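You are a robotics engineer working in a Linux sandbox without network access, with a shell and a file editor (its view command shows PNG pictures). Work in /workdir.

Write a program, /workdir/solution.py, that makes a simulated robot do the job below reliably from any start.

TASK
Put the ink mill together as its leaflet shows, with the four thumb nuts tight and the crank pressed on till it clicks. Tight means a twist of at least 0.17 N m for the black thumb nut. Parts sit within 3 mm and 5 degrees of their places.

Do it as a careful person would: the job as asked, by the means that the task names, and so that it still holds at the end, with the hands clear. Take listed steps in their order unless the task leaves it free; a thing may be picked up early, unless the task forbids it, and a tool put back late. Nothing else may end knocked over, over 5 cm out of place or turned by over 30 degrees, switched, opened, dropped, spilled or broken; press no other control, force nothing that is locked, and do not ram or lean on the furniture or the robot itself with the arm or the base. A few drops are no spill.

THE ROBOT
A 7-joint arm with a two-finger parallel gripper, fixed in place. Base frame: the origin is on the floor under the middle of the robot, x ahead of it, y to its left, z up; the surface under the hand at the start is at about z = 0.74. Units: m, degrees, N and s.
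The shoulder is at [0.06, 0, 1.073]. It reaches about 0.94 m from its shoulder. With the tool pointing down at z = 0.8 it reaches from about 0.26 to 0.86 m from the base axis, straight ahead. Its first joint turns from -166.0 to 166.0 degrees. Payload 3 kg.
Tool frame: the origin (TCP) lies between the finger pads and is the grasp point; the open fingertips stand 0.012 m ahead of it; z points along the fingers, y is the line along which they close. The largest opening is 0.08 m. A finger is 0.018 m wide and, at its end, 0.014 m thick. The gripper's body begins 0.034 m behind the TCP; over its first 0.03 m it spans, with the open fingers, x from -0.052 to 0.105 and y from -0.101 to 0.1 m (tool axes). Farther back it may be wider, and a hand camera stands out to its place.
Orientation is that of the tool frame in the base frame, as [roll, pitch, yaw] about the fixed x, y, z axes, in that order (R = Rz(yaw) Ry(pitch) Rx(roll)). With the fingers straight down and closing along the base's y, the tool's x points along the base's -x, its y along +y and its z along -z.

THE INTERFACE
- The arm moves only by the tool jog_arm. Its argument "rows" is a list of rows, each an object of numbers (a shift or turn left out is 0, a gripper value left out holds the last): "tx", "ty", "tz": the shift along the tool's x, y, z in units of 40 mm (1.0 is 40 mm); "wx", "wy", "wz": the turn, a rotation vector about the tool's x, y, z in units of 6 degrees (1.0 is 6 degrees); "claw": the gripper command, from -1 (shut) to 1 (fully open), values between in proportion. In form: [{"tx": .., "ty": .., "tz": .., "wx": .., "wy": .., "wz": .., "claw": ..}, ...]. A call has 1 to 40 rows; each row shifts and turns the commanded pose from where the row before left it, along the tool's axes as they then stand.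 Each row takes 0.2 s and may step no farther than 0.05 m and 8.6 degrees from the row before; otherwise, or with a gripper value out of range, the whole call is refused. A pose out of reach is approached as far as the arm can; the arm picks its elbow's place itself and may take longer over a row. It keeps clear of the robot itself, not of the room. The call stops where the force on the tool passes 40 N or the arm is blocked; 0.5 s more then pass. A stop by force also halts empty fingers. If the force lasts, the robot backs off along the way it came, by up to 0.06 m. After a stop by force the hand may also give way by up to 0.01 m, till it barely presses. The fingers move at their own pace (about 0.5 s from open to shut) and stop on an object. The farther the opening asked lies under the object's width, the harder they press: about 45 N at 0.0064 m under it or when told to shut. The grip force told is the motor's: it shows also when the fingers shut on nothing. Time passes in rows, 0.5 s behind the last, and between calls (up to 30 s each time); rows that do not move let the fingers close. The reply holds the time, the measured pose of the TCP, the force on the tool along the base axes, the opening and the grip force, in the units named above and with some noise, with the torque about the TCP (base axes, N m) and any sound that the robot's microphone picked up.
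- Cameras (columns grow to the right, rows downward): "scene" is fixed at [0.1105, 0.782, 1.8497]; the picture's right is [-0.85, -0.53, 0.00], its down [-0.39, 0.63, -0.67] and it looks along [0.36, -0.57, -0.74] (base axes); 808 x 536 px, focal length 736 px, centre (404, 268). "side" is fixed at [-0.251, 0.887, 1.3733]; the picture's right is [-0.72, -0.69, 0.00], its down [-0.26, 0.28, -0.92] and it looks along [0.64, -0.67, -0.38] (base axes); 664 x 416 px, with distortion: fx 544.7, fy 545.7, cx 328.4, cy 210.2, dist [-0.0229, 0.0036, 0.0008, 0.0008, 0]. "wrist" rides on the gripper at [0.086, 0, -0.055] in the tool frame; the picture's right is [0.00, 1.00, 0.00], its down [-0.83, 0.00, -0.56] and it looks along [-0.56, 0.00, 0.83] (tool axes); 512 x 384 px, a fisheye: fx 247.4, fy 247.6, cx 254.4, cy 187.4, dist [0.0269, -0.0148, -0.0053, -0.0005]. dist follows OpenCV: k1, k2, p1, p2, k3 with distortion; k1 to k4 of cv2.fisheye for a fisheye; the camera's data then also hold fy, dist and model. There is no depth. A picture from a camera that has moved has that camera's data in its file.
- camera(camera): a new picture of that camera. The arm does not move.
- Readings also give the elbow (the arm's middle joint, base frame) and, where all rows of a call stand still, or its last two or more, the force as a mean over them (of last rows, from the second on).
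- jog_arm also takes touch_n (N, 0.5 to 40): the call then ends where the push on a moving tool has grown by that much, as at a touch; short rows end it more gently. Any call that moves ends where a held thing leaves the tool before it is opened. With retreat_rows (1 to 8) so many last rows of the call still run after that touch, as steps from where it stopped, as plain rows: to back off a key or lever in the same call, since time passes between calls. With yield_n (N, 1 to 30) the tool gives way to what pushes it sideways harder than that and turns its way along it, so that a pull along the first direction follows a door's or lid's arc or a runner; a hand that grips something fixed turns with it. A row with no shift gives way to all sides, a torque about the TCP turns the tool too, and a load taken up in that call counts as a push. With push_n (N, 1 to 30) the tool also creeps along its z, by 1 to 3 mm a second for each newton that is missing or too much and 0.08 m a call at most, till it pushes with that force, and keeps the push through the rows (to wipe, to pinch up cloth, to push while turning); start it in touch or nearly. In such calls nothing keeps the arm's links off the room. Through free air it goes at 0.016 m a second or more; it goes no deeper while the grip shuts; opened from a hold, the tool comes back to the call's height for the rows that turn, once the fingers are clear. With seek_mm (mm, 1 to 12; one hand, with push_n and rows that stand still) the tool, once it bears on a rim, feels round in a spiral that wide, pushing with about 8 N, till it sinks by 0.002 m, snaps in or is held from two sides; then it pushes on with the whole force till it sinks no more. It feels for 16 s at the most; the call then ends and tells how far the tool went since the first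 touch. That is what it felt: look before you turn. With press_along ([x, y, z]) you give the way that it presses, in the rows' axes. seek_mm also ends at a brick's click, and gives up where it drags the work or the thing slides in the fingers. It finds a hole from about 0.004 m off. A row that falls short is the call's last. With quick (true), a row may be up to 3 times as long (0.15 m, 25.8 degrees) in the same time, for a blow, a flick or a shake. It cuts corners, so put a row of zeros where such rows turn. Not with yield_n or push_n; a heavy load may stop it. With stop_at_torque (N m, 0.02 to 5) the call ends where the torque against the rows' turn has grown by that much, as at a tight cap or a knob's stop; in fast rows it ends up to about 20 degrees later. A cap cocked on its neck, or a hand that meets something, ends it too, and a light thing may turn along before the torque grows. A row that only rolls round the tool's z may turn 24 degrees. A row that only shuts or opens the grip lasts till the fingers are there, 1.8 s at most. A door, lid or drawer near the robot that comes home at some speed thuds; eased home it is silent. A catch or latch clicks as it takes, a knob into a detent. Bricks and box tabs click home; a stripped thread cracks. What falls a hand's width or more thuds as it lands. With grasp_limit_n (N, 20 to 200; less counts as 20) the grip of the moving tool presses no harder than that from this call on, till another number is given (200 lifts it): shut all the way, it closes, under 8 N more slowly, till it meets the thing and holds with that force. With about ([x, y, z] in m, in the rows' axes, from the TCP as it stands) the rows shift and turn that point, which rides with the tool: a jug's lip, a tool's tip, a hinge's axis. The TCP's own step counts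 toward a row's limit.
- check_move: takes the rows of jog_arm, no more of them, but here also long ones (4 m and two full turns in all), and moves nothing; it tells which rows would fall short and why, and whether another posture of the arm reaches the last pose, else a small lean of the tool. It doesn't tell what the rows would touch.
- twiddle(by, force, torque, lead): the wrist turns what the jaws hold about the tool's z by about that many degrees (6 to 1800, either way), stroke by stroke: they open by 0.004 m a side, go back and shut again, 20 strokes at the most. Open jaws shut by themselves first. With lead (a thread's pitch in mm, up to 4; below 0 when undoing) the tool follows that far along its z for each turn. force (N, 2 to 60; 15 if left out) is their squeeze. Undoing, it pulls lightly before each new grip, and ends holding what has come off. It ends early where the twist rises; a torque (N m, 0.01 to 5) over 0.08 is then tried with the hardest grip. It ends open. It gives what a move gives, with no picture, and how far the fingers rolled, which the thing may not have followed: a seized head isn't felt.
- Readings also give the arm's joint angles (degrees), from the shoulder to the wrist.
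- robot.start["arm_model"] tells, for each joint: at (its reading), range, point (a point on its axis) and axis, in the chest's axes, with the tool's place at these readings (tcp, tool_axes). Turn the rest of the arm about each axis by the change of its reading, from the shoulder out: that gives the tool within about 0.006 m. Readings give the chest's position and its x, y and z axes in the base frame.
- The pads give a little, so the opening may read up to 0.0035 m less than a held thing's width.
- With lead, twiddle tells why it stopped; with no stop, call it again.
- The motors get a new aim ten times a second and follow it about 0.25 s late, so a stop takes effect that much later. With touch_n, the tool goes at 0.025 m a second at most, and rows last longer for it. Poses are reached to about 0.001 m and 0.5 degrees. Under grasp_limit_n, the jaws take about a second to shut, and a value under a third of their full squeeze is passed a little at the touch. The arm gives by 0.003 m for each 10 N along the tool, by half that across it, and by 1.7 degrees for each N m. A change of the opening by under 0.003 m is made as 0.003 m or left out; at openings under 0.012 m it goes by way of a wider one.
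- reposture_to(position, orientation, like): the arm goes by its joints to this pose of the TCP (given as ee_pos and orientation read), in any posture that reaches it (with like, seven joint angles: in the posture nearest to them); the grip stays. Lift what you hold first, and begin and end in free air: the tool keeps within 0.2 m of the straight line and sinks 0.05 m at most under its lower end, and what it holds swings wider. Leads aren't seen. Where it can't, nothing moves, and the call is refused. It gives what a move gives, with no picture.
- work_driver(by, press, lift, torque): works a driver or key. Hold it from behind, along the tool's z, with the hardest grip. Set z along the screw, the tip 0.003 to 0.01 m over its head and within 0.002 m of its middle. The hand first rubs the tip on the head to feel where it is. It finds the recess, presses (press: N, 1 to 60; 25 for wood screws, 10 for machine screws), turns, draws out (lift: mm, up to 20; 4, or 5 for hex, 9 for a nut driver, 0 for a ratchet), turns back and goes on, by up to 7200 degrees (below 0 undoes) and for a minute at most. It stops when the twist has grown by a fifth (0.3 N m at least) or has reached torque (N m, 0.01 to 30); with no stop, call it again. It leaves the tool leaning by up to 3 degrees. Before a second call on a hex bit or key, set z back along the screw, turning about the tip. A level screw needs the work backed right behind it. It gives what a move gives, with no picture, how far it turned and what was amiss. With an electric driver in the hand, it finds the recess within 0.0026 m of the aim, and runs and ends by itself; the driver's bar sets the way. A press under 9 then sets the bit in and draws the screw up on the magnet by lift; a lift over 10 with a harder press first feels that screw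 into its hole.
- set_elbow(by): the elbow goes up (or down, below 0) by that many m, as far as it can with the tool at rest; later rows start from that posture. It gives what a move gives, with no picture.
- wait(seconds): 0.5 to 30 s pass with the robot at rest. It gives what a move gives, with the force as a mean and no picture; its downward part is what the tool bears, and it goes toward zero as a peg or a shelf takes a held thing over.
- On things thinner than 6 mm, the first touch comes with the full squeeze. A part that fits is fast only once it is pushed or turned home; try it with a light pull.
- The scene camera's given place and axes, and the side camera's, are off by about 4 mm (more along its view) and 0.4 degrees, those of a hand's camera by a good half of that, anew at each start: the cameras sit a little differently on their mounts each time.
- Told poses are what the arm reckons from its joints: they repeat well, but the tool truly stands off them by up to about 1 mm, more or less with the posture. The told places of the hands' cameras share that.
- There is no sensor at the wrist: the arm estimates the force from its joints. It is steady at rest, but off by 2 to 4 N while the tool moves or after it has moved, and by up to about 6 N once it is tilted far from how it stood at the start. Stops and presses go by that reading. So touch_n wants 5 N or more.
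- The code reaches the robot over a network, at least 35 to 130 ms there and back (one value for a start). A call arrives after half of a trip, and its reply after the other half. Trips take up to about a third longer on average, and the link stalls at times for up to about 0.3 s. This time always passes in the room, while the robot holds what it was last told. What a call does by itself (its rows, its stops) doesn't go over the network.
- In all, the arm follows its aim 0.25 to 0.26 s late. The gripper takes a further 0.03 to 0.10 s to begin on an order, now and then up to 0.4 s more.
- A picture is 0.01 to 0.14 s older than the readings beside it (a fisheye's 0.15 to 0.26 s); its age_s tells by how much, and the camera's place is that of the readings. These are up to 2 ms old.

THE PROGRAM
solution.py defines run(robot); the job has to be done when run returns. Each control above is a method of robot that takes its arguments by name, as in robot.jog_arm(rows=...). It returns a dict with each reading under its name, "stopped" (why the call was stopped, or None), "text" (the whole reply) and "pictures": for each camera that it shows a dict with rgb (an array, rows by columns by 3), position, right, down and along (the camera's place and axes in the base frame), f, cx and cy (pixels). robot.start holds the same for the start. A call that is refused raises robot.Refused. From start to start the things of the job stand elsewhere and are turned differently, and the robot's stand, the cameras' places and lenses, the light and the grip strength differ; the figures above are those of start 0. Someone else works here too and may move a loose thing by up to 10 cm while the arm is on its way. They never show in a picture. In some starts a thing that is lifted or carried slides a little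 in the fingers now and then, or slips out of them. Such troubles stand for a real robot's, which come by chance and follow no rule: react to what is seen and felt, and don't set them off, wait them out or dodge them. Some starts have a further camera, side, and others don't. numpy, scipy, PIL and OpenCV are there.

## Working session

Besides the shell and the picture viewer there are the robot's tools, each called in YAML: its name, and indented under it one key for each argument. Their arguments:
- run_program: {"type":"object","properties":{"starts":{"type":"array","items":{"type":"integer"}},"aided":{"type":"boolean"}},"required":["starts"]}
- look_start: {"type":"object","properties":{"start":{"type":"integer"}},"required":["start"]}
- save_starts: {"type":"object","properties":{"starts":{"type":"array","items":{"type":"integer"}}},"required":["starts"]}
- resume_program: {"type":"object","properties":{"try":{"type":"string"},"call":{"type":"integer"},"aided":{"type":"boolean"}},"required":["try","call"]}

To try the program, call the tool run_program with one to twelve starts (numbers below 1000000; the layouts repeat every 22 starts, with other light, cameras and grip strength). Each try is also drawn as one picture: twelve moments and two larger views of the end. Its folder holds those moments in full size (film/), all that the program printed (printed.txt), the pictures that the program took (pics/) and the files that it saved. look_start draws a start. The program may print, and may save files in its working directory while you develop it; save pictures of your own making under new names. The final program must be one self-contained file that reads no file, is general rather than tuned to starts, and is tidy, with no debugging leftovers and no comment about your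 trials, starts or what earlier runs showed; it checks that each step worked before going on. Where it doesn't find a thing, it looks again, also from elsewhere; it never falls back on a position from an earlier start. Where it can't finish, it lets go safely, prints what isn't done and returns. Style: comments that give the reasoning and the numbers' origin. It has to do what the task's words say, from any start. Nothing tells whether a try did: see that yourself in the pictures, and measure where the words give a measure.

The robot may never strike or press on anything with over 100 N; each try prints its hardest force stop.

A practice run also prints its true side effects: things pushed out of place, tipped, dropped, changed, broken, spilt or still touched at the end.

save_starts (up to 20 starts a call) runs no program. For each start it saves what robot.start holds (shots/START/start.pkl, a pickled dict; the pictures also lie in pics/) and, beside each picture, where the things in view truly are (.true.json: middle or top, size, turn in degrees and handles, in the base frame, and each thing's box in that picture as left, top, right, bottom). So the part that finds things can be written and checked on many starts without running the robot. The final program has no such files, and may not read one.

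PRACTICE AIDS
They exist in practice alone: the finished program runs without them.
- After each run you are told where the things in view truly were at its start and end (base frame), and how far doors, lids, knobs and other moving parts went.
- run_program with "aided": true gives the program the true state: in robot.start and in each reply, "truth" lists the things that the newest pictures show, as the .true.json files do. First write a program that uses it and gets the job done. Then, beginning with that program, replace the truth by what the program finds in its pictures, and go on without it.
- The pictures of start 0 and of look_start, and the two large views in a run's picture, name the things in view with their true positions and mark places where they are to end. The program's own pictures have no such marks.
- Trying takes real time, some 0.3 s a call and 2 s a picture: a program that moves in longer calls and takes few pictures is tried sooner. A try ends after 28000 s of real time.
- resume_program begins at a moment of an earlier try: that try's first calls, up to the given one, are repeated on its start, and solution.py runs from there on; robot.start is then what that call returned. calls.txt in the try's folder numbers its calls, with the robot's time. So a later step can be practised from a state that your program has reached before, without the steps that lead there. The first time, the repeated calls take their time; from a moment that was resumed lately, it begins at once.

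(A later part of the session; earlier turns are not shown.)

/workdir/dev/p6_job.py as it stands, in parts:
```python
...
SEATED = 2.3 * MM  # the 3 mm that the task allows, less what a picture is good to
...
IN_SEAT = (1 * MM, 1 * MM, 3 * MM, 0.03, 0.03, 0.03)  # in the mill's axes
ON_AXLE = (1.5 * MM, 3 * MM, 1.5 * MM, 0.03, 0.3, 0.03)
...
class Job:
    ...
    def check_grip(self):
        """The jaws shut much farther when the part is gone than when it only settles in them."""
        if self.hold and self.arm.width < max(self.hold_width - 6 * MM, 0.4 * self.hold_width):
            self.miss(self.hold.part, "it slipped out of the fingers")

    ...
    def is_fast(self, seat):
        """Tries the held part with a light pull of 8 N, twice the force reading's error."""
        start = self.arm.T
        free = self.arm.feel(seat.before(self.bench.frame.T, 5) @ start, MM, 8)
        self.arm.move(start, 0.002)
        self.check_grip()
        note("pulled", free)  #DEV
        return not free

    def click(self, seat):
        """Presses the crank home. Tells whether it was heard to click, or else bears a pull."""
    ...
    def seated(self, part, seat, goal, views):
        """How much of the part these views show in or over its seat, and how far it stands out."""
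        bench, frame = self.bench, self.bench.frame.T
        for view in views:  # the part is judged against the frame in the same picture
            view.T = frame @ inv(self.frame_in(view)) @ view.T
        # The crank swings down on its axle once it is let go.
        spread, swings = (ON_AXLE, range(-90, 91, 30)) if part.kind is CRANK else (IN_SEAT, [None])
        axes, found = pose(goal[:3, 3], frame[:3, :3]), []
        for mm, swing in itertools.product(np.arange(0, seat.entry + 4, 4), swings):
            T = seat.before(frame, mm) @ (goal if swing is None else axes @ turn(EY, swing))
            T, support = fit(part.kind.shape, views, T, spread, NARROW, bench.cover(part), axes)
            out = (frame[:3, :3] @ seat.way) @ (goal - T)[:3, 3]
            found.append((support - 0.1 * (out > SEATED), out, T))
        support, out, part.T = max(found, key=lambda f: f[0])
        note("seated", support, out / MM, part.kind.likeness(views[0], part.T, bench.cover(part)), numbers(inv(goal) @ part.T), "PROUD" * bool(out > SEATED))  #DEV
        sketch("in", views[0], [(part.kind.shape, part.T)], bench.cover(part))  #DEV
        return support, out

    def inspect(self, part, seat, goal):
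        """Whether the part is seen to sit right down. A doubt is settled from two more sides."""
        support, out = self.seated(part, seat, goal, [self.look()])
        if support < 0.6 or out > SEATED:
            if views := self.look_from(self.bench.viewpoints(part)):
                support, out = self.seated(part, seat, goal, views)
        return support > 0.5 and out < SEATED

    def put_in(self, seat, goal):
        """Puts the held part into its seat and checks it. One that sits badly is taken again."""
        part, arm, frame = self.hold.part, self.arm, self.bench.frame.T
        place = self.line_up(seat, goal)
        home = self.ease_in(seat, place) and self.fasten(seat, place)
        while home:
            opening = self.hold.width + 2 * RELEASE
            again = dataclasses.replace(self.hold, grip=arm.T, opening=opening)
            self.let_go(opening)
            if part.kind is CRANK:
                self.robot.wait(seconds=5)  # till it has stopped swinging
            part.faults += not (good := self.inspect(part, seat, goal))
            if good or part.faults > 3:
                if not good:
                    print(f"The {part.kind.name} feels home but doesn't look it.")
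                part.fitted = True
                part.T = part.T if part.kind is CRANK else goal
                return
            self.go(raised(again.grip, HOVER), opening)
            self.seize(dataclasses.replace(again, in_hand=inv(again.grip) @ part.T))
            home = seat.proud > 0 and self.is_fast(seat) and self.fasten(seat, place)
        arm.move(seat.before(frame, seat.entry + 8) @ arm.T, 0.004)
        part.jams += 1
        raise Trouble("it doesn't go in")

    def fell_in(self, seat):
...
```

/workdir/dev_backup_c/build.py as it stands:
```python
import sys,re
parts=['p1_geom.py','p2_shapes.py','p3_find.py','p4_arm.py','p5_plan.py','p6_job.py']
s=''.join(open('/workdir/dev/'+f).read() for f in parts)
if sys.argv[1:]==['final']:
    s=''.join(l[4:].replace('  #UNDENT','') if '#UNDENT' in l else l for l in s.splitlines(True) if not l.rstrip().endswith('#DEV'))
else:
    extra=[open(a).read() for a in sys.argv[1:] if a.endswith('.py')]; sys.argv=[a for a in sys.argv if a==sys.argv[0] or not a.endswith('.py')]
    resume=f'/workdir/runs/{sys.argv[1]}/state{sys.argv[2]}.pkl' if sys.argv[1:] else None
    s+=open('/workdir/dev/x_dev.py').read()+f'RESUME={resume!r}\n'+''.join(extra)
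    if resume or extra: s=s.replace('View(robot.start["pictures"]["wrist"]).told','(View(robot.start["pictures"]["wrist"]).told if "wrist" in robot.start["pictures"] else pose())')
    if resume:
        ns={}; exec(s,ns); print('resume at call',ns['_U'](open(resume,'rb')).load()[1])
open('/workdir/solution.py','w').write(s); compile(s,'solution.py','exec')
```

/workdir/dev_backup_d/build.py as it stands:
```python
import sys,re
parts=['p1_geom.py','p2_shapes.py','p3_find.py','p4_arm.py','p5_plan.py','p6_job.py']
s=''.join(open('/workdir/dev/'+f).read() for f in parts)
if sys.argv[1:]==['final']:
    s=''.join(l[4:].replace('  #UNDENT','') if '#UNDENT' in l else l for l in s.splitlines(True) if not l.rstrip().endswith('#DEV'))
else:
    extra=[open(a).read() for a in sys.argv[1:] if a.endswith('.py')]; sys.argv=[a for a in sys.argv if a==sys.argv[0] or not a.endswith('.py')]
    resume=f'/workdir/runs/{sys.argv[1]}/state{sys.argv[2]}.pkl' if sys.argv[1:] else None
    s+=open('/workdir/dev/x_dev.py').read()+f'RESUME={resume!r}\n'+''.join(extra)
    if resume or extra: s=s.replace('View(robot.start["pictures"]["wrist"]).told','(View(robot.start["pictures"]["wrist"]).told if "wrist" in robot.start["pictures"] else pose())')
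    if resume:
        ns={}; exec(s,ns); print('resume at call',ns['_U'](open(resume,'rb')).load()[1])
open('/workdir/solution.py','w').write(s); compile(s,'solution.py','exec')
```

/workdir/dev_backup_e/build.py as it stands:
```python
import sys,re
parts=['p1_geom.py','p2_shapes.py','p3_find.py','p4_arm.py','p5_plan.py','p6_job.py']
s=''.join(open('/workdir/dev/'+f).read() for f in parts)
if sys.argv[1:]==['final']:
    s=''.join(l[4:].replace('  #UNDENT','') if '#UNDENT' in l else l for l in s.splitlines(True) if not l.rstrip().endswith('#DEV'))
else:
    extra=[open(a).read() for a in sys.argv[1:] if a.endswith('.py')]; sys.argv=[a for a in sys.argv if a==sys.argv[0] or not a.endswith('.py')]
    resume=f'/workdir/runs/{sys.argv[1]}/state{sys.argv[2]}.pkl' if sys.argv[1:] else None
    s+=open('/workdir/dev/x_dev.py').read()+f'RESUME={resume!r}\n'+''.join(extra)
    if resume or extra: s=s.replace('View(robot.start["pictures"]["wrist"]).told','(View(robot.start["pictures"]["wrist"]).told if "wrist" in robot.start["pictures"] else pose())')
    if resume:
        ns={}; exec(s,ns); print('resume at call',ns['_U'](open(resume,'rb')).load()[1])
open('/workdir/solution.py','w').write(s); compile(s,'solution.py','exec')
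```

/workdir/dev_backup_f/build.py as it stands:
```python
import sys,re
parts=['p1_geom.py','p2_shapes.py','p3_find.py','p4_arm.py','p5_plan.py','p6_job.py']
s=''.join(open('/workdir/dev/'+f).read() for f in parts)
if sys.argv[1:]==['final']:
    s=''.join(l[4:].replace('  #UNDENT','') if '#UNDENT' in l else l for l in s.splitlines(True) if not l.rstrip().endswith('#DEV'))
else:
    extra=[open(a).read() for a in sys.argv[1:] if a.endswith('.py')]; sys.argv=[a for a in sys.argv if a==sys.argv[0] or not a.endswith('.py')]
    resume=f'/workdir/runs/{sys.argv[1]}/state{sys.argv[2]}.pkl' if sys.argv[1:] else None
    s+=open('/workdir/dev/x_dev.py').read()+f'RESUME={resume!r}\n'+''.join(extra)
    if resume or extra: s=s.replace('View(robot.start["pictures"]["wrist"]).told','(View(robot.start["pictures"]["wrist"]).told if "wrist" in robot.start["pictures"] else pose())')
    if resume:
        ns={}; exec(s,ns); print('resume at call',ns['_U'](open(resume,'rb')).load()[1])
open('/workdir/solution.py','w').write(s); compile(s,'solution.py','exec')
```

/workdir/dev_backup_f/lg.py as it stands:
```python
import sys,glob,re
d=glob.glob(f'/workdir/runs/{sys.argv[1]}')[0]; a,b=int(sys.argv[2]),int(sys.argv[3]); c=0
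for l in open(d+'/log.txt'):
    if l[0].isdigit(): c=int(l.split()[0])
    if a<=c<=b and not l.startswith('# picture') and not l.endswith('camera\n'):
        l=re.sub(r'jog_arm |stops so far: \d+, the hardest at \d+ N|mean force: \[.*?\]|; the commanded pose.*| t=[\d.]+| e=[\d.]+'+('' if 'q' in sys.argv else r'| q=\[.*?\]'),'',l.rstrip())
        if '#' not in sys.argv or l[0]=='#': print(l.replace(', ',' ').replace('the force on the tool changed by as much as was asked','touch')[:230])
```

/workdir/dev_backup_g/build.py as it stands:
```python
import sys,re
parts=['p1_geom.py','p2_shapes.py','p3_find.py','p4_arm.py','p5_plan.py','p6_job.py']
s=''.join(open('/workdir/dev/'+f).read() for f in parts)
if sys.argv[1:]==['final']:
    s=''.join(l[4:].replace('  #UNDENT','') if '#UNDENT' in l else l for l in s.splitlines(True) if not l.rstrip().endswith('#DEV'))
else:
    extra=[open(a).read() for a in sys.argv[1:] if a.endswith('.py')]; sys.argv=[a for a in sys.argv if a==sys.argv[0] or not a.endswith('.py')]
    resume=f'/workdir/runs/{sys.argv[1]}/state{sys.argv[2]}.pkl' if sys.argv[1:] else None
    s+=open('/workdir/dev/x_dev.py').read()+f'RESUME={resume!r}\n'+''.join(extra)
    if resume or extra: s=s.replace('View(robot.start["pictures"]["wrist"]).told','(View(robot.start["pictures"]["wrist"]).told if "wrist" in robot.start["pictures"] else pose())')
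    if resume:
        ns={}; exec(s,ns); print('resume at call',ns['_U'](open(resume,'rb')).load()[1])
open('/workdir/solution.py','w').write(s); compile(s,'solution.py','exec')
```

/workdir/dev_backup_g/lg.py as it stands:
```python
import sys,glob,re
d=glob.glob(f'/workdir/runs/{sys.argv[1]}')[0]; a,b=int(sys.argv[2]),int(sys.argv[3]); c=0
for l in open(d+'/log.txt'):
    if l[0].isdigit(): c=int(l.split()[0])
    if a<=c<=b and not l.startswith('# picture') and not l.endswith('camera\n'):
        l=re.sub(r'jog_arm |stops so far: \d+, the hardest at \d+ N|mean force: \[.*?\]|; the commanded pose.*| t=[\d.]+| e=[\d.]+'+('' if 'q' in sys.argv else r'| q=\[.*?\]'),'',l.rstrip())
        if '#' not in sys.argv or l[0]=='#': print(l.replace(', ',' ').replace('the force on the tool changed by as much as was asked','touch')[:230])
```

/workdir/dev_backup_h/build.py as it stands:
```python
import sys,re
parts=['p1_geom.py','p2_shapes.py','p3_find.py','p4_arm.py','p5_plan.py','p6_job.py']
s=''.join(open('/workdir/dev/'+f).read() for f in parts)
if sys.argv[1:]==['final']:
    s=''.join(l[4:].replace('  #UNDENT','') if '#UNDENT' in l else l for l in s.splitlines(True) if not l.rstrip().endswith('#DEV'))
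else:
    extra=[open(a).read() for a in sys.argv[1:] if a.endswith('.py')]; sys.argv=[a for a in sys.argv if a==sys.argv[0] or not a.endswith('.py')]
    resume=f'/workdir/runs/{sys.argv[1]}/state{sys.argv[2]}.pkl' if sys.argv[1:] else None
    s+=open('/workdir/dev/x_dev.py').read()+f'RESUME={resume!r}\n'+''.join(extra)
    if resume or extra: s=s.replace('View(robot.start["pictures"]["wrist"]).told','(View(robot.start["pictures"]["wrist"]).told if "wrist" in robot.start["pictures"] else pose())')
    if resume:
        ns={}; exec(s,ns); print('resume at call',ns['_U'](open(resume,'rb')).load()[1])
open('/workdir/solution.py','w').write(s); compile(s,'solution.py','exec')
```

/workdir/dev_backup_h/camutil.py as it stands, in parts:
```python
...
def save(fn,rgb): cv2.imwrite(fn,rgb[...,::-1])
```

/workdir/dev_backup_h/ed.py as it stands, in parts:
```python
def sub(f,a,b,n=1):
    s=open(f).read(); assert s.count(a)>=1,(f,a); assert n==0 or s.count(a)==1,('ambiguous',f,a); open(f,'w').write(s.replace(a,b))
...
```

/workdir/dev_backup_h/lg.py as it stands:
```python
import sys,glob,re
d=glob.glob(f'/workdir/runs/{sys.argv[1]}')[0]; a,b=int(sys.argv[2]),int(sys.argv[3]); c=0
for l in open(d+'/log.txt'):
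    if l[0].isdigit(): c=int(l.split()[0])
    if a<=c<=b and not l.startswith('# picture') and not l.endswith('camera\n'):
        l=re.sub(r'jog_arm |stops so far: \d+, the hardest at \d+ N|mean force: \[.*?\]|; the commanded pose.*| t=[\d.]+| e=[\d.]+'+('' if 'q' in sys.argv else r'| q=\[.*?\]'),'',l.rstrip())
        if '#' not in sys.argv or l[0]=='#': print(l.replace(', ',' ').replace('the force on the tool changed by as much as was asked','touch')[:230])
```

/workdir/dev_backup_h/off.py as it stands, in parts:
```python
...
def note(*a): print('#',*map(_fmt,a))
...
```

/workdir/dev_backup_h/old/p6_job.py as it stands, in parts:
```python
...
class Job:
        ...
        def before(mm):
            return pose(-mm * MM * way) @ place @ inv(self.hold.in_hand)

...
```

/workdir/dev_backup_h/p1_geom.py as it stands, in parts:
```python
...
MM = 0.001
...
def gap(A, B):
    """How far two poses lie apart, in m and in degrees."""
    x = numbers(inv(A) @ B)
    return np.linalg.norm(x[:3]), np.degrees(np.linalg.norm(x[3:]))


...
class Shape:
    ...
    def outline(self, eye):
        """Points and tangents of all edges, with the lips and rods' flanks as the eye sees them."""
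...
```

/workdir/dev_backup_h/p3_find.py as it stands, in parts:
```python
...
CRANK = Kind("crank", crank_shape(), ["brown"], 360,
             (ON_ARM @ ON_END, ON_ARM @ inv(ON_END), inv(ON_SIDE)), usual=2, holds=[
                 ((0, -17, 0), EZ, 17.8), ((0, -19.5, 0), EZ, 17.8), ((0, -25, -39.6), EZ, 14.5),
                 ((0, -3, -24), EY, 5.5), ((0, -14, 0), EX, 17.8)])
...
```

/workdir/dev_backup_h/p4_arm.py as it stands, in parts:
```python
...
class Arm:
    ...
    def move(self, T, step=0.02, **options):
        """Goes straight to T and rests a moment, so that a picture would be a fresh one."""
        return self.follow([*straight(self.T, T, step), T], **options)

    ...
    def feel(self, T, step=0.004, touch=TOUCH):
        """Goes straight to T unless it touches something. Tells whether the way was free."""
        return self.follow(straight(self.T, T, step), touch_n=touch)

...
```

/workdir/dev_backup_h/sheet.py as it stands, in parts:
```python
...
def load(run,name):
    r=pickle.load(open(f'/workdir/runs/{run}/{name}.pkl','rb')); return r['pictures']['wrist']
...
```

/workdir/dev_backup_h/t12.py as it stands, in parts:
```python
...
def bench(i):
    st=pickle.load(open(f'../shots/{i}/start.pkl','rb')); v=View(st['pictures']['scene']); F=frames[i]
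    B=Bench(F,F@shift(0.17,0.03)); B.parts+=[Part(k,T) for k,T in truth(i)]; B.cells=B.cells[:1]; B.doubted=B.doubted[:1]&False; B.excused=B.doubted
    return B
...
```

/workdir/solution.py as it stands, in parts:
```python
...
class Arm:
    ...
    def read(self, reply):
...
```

View /workdir/pics/a.png

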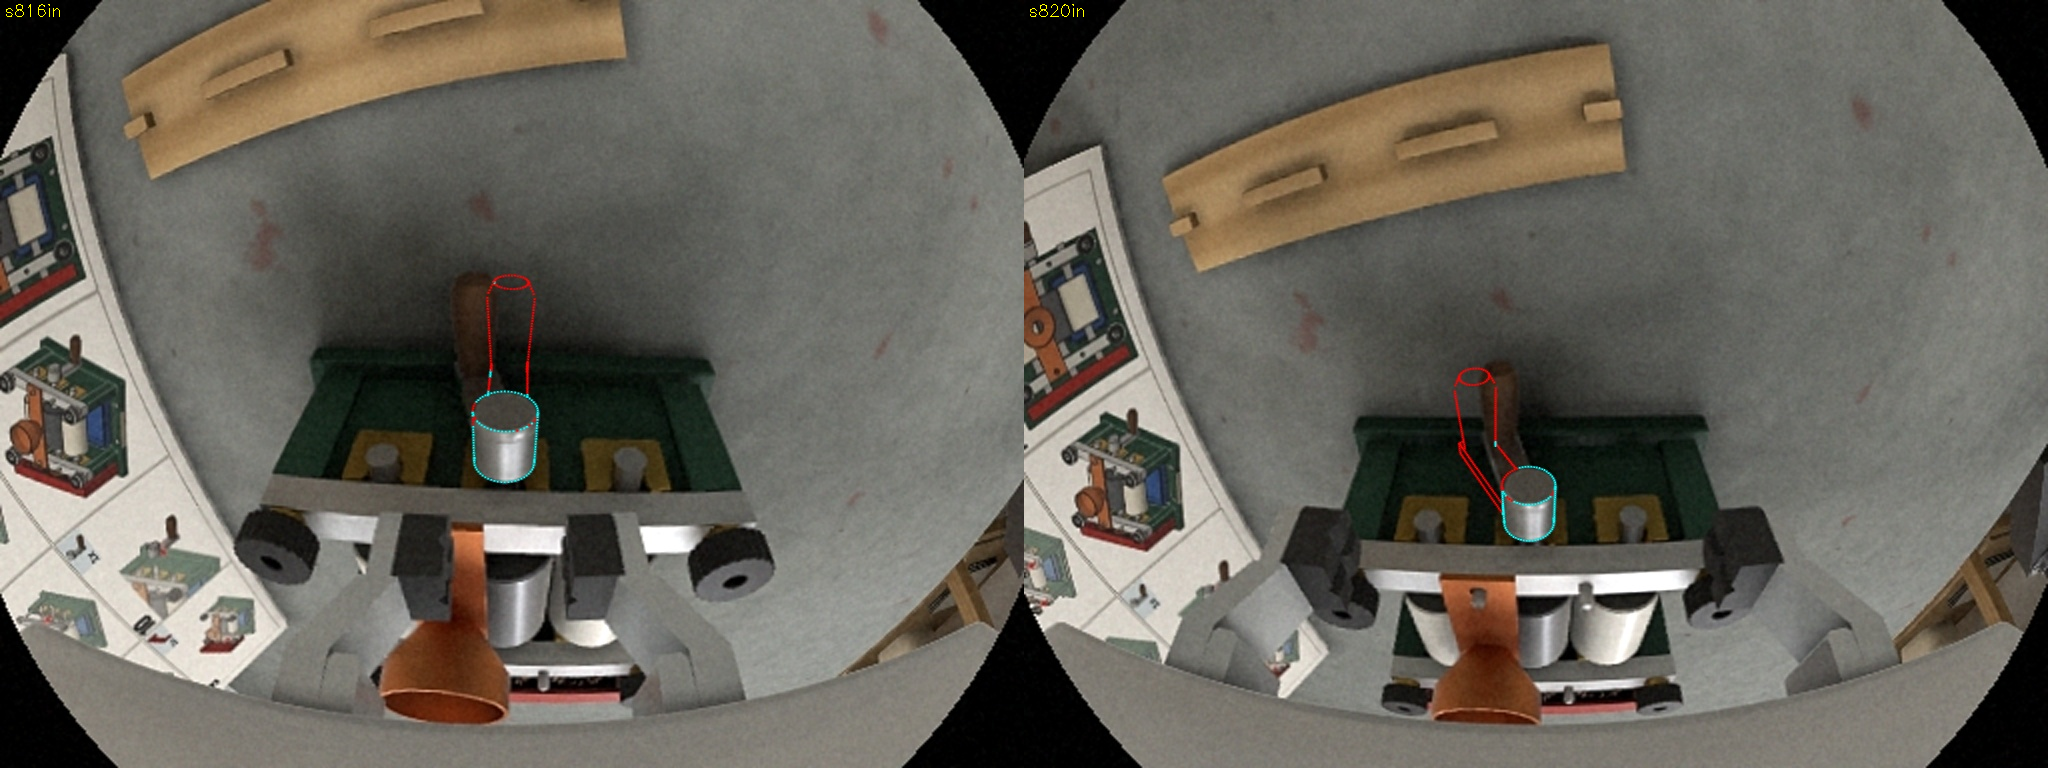

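```bash
cd /workdir; ls; d=$(ls -d tries/*041_start142* 2>/dev/null || find / -maxdepth 4 -type d -name '041_start142' 2>/dev/null | head -1); echo $d; sed -n 805,835p $d/calls.txt | cut -c1-260; grep -h -A0 'seated' $(dirname $d)/0[34]*/log.txt | awk 'length>0' | tail -1
```

```text
dev
dev_backup_a
dev_backup_b
dev_backup_c
dev_backup_d
dev_backup_e
dev_backup_f
dev_backup_g
dev_backup_h
pics
runs
shots
solution.py
start0
/workdir/runs/041_start142
805 1370.8 s jog_arm
806 1370.9 s camera
807 1374.4 s jog_arm
808 1375.4 s jog_arm
809 1376.4 s jog_arm
810 1377.4 s jog_arm
811 1378.4 s jog_arm
812 1380.5 s jog_arm
813 1381.5 s jog_arm
814 1383.3 s jog_arm
815 1388.9 s wait
816 1389.0 s camera
817 1391.4 s jog_arm
818 1391.5 s camera
819 1394.7 s jog_arm
820 1394.8 s camera
821 1398.7 s jog_arm
822 1399.7 s jog_arm
823 1402.1 s jog_arm
824 1403.1 s jog_arm
825 1404.7 s jog_arm
826 1405.9 s jog_arm
827 1407.9 s jog_arm
828 1425.3 s jog_arm
829 1429.7 s jog_arm
830 1429.8 s camera
831 1433.1 s jog_arm
832 1433.2 s camera
833 1438.5 s jog_arm
834 1438.6 s camera
835 1443.8 s jog_arm
# seated 0.737 -0.375 (0.916 1) [0.0 0.4 0.4 | 0.4 91.7 -0.8] 
```

```bash
cd /workdir/dev; cat ed.py; grep -H 'pulled' ../runs/0[2-4]*/log.txt | cut -c1-120; python lg.py 041_start142 824 829 | cut -c1-330
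```

```text
def sub(f,a,b,n=1):
    s=open(f).read(); assert s.count(a)>=1,(f,a); assert n==0 or s.count(a)==1,('ambiguous',f,a); open(f,'w').write(s.replace(a,b))
def between(f,a,b,new):
    s=open(f).read(); i=s.index(a); j=s.index(b,i); open(f,'w').write(s[:i]+new+s[j:])
../runs/036_start110/log.txt:# pulled False
../runs/038_start116/log.txt:# pulled True
../runs/041_start142/log.txt:# pulled True
824 ((rows 1)) p=[0.5447 0.4697 0.8071] F=[-0.1 0.2 2.3] M=[-0.02 -0.03 -0.11] w=0.017 g=33.8 
# gripped 0.017 [0.1 -0.6 -0.4 | 0.4 0.2 -0.0]
825 ((rows 5) (touch_n 8)) p=[0.5465 0.4684 0.8071] F=[-3.6 3.4 1.6] M=[-0.35 0.02 -0.12] w=0.017 g=34.2
826 ((rows 3)) p=[0.5464 0.4684 0.8071] F=[-0.6 1.1 1.5] M=[-0.34 0.03 -0.09] w=0.017 g=33.6
# pulled True
827 ((rows 7)) p=[0.5632 0.4515 0.8071] F=[0.5 1.2 0.9] M=[-0.2 -0.02 0.04] w=0.0 g=26.6 stopped in row 7: the held thing left the tool
# TROUBLE it doesn't go in
828 ((rows 14) (touch_n 12)) p=[0.4498 0.2975 0.8204] F=[0.8 -0.7 2.4] M=[-0.08 0.13 -0.34] w=0.0 g=26.2
# MISS it slipped out of the fingers
829 ((rows 19)) p=[0.4499 0.2977 0.9498] F=[1.0 -1.5 2.0] M=[0.03 0.11 -0.13] w=0.0799 g=0.0
```

```bash
cd /workdir/dev; for f in ../runs/0{29,30,32,38,40,41}*/log.txt; do awk '/step 18/{s=1} s&&/seated/{print FILENAME, $3, $4, $(NF-1)}' $f; done | sed 's#../runs/##; s#/log.txt##' | sort -k2 -n | head -30
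```

```text
038_start116 0.417 -1.09 62.1
041_start142 0.445 -0.983 60.0
038_start116 0.446 -2.02 89.4
041_start142 0.45 -1.46 90.1
029_start73 0.515 0.116 92.1
030_start94 0.521 -0.235 89.6
038_start117 0.555 0.318 90.1
030_start80 0.577 -0.256 90.2
032_start98 0.581 -1.29 90.1
030_start84 0.596 -1.41 91.7
032_start106 0.608 -0.185 90.3
038_start122 0.614 0.437 92.1
029_start73 0.615 -0.564 94.1
030_start83 0.616 0.455 91.1
030_start87 0.621 0.303 91.2
040_start128 0.621 0.786 89.9
030_start94 0.638 -0.218 92.1
030_start81 0.645 0.889 91.8
032_start95 0.655 1.7 91.4
040_start126 0.658 0.409 90.3
040_start129 0.662 0.476 90.2
038_start125 0.675 -0.0877 91.8
038_start120 0.676 0.108 90.7
038_start124 0.677 -0.503 90.3
041_start146 0.677 0.487 90.4
032_start107 0.679 0.748 92.1
041_start147 0.684 0.585 91.9
029_start72 0.685 -0.283 90.1
038_start117 0.687 0.0385 90.4
030_start80 0.692 -1.04 91.3
```

```bash
cd /workdir/runs/041_start142; ls film; ls pics | tail -8; cat printed.txt | tail -5; python - <<'E'
from PIL import Image
import glob
fs=sorted(glob.glob('pics/*wrist.png'))
print(fs[-25:])
E
```

```text
00_0s.png
01_43s.png
02_133s.png
03_193s.png
04_305s.png
05_478s.png
06_654s.png
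07_994s.png
08_1160s.png
09_1359s.png
10_1681s.png
11_1914s.png
991_wrist.json
991_wrist.png
994_wrist.json
994_wrist.png
996_wrist.json
996_wrist.png
998_wrist.json
998_wrist.png
Stopped (crank: none is to be seen). Not fitted: crank
['pics/948_wrist.png', 'pics/950_wrist.png', 'pics/952_wrist.png', 'pics/954_wrist.png', 'pics/957_wrist.png', 'pics/959_wrist.png', 'pics/961_wrist.png', 'pics/963_wrist.png', 'pics/965_wrist.png', 'pics/967_wrist.png', 'pics/969_wrist.png', 'pics/971_wrist.png', 'pics/973_wrist.png', 'pics/975_wrist.png', 'pics/977_wrist.png', 'pics/979_wrist.png', 'pics/981_wrist.png', 'pics/983_wrist.png', 'pics/985_wrist.png', 'pics/987_wrist.png', 'pics/989_wrist.png', 'pics/991_wrist.png', 'pics/994_wrist.png', 'pics/996_wrist.png', 'pics/998_wrist.png']
```

```bash
cd /workdir/dev; python - <<'E'
from PIL import Image
d='/workdir/runs/041_start142/'
import os
ims=[Image.open(d+'pics/%s_wrist.png'%n) for n in ('830','832','834') if os.path.exists(d+'pics/%s_wrist.png'%n)]
ims.append(Image.open(d+'film/11_1914s.png').convert('RGB'))
W=sum(i.width for i in ims[:3]); 
o=Image.new('RGB',(1536,384+ims[3].height))
for k,i in enumerate(ims[:3]): o.paste(i,(512*k,0))
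o.paste(ims[3],(0,384)); o.save('/workdir/pics/a.png'); print(o.size)
E
```

```text
(1536, 784)
```

View /workdir/pics/a.png

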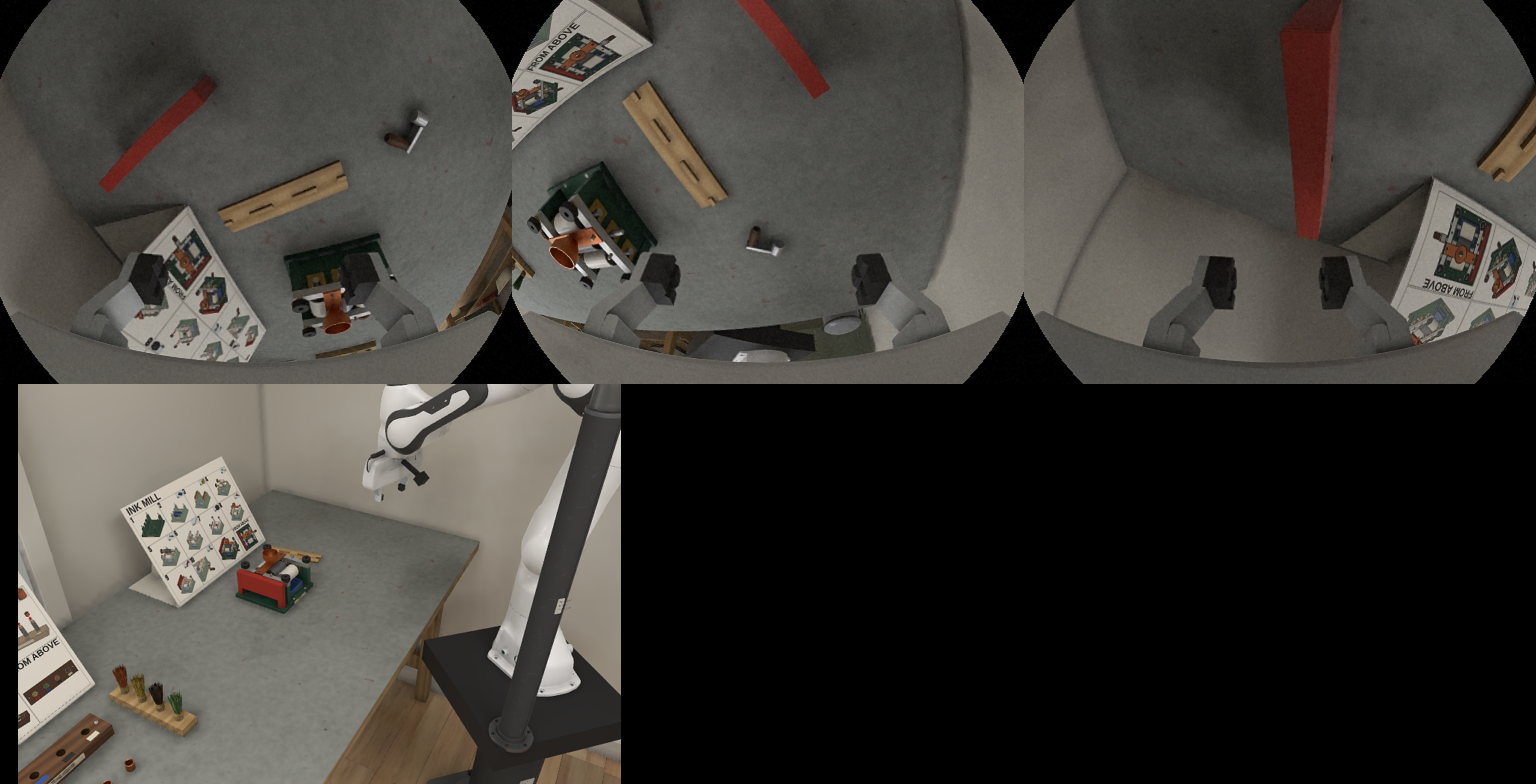

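```bash
cd /workdir/dev; ls ../runs/041_start142 | head -30; ls ../runs/041_start142/pics | sed 's/_.*//' | sort -n | uniq | tail -40 | tr '\n' ' '; python - <<'E'
from PIL import Image
import glob,os
d='/workdir/runs/041_start142/'
fs=sorted(glob.glob(d+'pics/*wrist.png'),key=lambda f:int(os.path.basename(f).split('_')[0]))
print(len(fs))
import json
for f in fs[-75:]:
    j=json.load(open(f[:-4]+'.json')); print(os.path.basename(f), [round(x,3) for x in j['position']], end='; ')
E
```

```text
c002.pkl
c004.pkl
c006.pkl
c008.pkl
c010.pkl
c012.pkl
c014.pkl
c016.pkl
c018.pkl
c020.pkl
c022.pkl
c024.pkl
c029.pkl
c031.pkl
c041.pkl
c043.pkl
c048.pkl
c050.pkl
c059.pkl
c061.pkl
c066.pkl
c068.pkl
c077.pkl
c079.pkl
c084.pkl
c086.pkl
c095.pkl
c097.pkl
c1000.pkl
c1002.pkl
1018 1020 1022 1024 1026 1028 1030 1032 1035 1037 1039 1041 1043 1045 1047 1049 1051 1053 1055 1057 1059 1061 1063 1066 1068 1070 1072 1074 1076 1078 1080 1083 1085 1087 1089 1091 1093 1095 1097 1099 219
946_wrist.png [0.255, 0.624, 1.006]; 948_wrist.png [0.098, 0.442, 1.004]; 950_wrist.png [0.244, 0.267, 1.005]; 952_wrist.png [0.403, 0.118, 1.004]; 954_wrist.png [0.586, 0.283, 1.004]; 957_wrist.png [0.418, 0.583, 1.005]; 959_wrist.png [0.432, 0.461, 1.005]; 961_wrist.png [0.552, 0.474, 1.005]; 963_wrist.png [0.538, 0.594, 1.004]; 965_wrist.png [0.525, 0.581, 1.004]; 967_wrist.png [0.306, 0.787, 1.005]; 969_wrist.png [0.11, 0.614, 1.006]; 971_wrist.png [0.342, 0.407, 1.005]; 973_wrist.png [0.566, 0.173, 1.006]; 975_wrist.png [0.737, 0.363, 1.004]; 977_wrist.png [0.494, 0.302, 0.86]; 979_wrist.png [0.635, 0.374, 0.86]; 981_wrist.png [0.537, 0.461, 1.005]; 983_wrist.png [0.362, 0.679, 1.005]; 985_wrist.png [0.19, 0.521, 1.005]; 987_wrist.png [0.365, 0.289, 1.004]; 989_wrist.png [0.512, 0.065, 1.005]; 991_wrist.png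 [0.702, 0.247, 1.004]; 994_wrist.png [0.417, 0.448, 1.005]; 996_wrist.png [0.254, 0.622, 1.006]; 998_wrist.png [0.097, 0.443, 1.004]; 1000_wrist.png [0.245, 0.267, 1.005]; 1002_wrist.png [0.402, 0.118, 1.005]; 1004_wrist.png [0.587, 0.282, 1.005]; 1006_wrist.png [0.417, 0.58, 1.005]; 1008_wrist.png [0.432, 0.461, 1.005]; 1010_wrist.png [0.551, 0.474, 1.005]; 1012_wrist.png [0.538, 0.595, 1.005]; 1014_wrist.png [0.572, 0.362, 0.916]; 1016_wrist.png [0.671, 0.431, 0.876]; 1018_wrist.png [0.524, 0.58, 1.005]; 1020_wrist.png [0.305, 0.786, 1.005]; 1022_wrist.png [0.11, 0.614, 1.005]; 1024_wrist.png [0.342, 0.407, 1.005]; 1026_wrist.png [0.565, 0.174, 1.006]; 1028_wrist.png [0.737, 0.363, 1.004]; 1030_wrist.png [0.494, 0.388, 0.935]; 1032_wrist.png [0.615, 0.38, 0.896]; 1035_wrist.png [0.692, 0.417, 0.884]; 1037_wrist.png [0.602, 0.337, 0.884]; 1039_wrist.png [0.537, 0.461, 1.005]; 1041_wrist.png [0.362, 0.68, 1.005]; 1043_wrist.png [0.188, 0.521, 1.004]; 1045_wrist.png [0.364, 0.288, 1.004]; 1047_wrist.png [0.512, 0.064, 1.004]; 1049_wrist.png [0.701, 0.247, 1.005]; 1051_wrist.png [0.417, 0.446, 1.005]; 1053_wrist.png [0.255, 0.622, 1.005]; 1055_wrist.png [0.096, 0.444, 1.005]; 1057_wrist.png [0.245, 0.267, 1.004]; 1059_wrist.png [0.403, 0.117, 1.005]; 1061_wrist.png [0.586, 0.281, 1.006]; 1063_wrist.png [0.418, 0.583, 1.004]; 1066_wrist.png [0.431, 0.461, 1.005]; 1068_wrist.png [0.552, 0.473, 1.005]; 1070_wrist.png [0.538, 0.595, 1.004]; 1072_wrist.png [0.524, 0.581, 1.005]; 1074_wrist.png [0.306, 0.786, 1.007]; 1076_wrist.png [0.111, 0.614, 1.004]; 1078_wrist.png [0.343, 0.409, 1.005]; 1080_wrist.png [0.565, 0.175, 1.003]; 1083_wrist.png [0.737, 0.363, 1.006]; 1085_wrist.png [0.625, 0.536, 0.928]; 1087_wrist.png [0.652, 0.417, 0.886]; 1089_wrist.png [0.537, 0.46, 1.005];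 1091_wrist.png [0.363, 0.68, 1.004]; 1093_wrist.png [0.189, 0.521, 1.004]; 1095_wrist.png [0.365, 0.289, 1.003]; 1097_wrist.png [0.511, 0.064, 1.005]; 1099_wrist.png [0.701, 0.247, 1.005]; 
```

```bash
cd /workdir/dev; tail -2 ../runs/041_start142/calls.txt; python - <<'E'
from PIL import Image
d='/workdir/runs/041_start142/pics/'
o=Image.new('RGB',(1536,768))
for k,n in enumerate((1008,1010,1016,1035,1085,1087)):
    o.paste(Image.open(d+'%d_wrist.png'%n),(512*(k%3),384*(k//3)))
o.save('/workdir/pics/a.png')
E
```

```text
1039 1898.3 s camera
1040 1914.4 s jog_arm
```

View /workdir/pics/a.png

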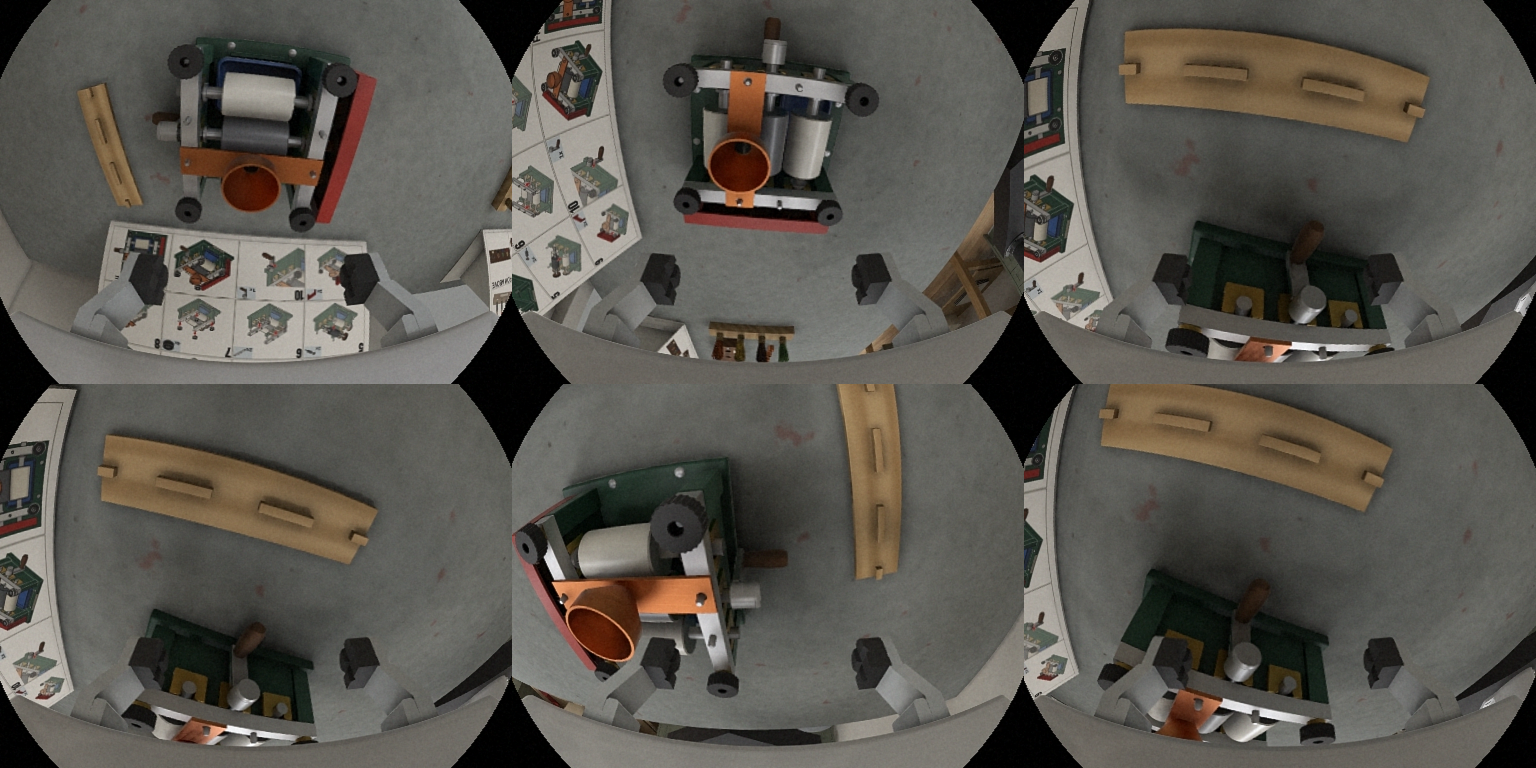

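```bash
cd /workdir/dev; python - <<'E'
from ed import *
f='p6_job.py'
sub(f,'''        spread, swings = (ON_AXLE, range(-90, 91, 30)) if part.kind is CRANK else (IN_SEAT, [None])
''','''        spread, swings = (ON_AXLE, range(-90, 121, 10)) if part.kind is CRANK else (IN_SEAT, [None])
''')
sub(f,'''        free = self.arm.feel(seat.before(self.bench.frame.T, 5) @ start, MM, 8)
        self.arm.move(start, 0.002)
        self.check_grip()
        note("pulled", free)  #DEV
        return not free
''','''        free = self.arm.feel(seat.before(self.bench.frame.T, 5) @ start, MM, 8)
        drawn = gap(start, self.arm.T)[0]
        self.arm.move(start, 0.002)
        self.check_grip()
        note("pulled", free, drawn / MM)  #DEV
        return not free or drawn < 3 * MM  # the arm may give before it feels that much
''')
sub(f,'''        return support > 0.5 and out < SEATED
''','''        # Where a click was heard, the crank's hub is enough: that is 0.4 of its outline.
        return support > (0.35 if part.kind is CRANK and self.arm.clicks else 0.5) and out < SEATED
''')
sub(f,'''        arm.move(seat.before(frame, seat.entry + 8) @ arm.T, 0.004)
        part.jams += 1
''','''        arm.move(seat.before(frame, seat.entry + 8) @ arm.T, 0.004)
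        self.check_grip()
        part.jams += 1
''')
E
python build.py 041_start142 18
```

```text
resume at call 797
```

resume_program:
  try: "041_start142"
  call: 797

```text
start 142: the program ran to its end; ended at 1395 s after 20 calls; force stops 0; side effects: none; picture: runs/042_start142/film.png
truly, at the start (base frame, m): blue catch dish middle [0.381, 0.287, 0.748], turned -178.0 degrees; brass bearing block middle [0.517, 0.361, 0.751], turned 105.0 degrees; brass bearing block middle [0.31, 0.836, 0.751], turned -62.0 degrees; brass bearing block middle [0.264, 0.553, 0.751], turned -25.0 degrees; brass bearing block middle [0.32, 0.495, 0.751], turned 125.0 degrees; brass bearing block middle [0.292, 0.372, 0.751], turned -58.0 degrees; brass bearing block middle [0.162, 0.711, 0.751], turned -58.0 degrees; white roller middle [0.62, 0.391, 0.764], turned -124.0 degrees; white roller middle [0.691, 0.493, 0.764], turned -124.0 degrees; grey drive roller middle [0.66, 0.435, 0.764], turned 55.0 degrees; cap bar middle [0.294, 0.642, 0.751], turned -46.0 degrees; cap bar middle [0.12, 0.802, 0.751], turned 150.0 degrees; copper hopper middle [0.489, 0.697, 0.758], turned -44.0 degrees; red gear guard middle [0.83, 0.411, 0.777], turned -24.0 degrees; black thumb nut middle [0.18, 0.647, 0.748], turned 26.0 degrees; black thumb nut middle [0.348, 0.744, 0.748], turned -131.0 degrees
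truly, at the end (base frame, m): blue catch dish middle [0.46, 0.502, 0.76], turned 134.0 degrees; brass bearing block middle [0.447, 0.566, 0.797], turned 135.0 degrees; brass bearing block middle [0.421, 0.54, 0.797], turned -45.0 degrees; brass bearing block middle [0.473, 0.593, 0.797], turned -45.0 degrees; brass bearing block middle [0.498, 0.463, 0.797], turned -45.0 degrees; brass bearing block middle [0.55, 0.516, 0.797], turned 135.0 degrees; white roller middle [0.506, 0.56, 0.802], turned -135.0 degrees; white roller middle [0.455, 0.506, 0.802], turned -135.0 degrees; grey drive roller middle [0.485, 0.528, 0.802], turned -135.0 degrees; cap bar middle [0.523, 0.49, 0.819], turned -45.0 degrees; cap bar middle [0.447, 0.566, 0.819], turned 135.0 degrees; copper hopper middle [0.499, 0.541, 0.839], turned -45.0 degrees; red gear guard middle [0.431, 0.584, 0.79], turned -45.0 degrees; black thumb nut middle [0.477, 0.443, 0.829], turned -145.0 degrees; black thumb nut middle [0.401, 0.52, 0.829], turned 12.0 degrees; black thumb nut middle [0.494, 0.613, 0.829], turned 169.0 degrees
```

```bash
cd /workdir/dev; grep -E 'seated|pulled|TROUBLE' ../runs/042_start142/log.txt; python build.py; python - <<'E'
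import ast
ast.parse(open('/workdir/solution.py').read())
E
```

```text
# seated 0.66 0.319 (0.903 1) [-0.6 -0.3 -0.3 | 0.7 89.9 -0.5] 
```

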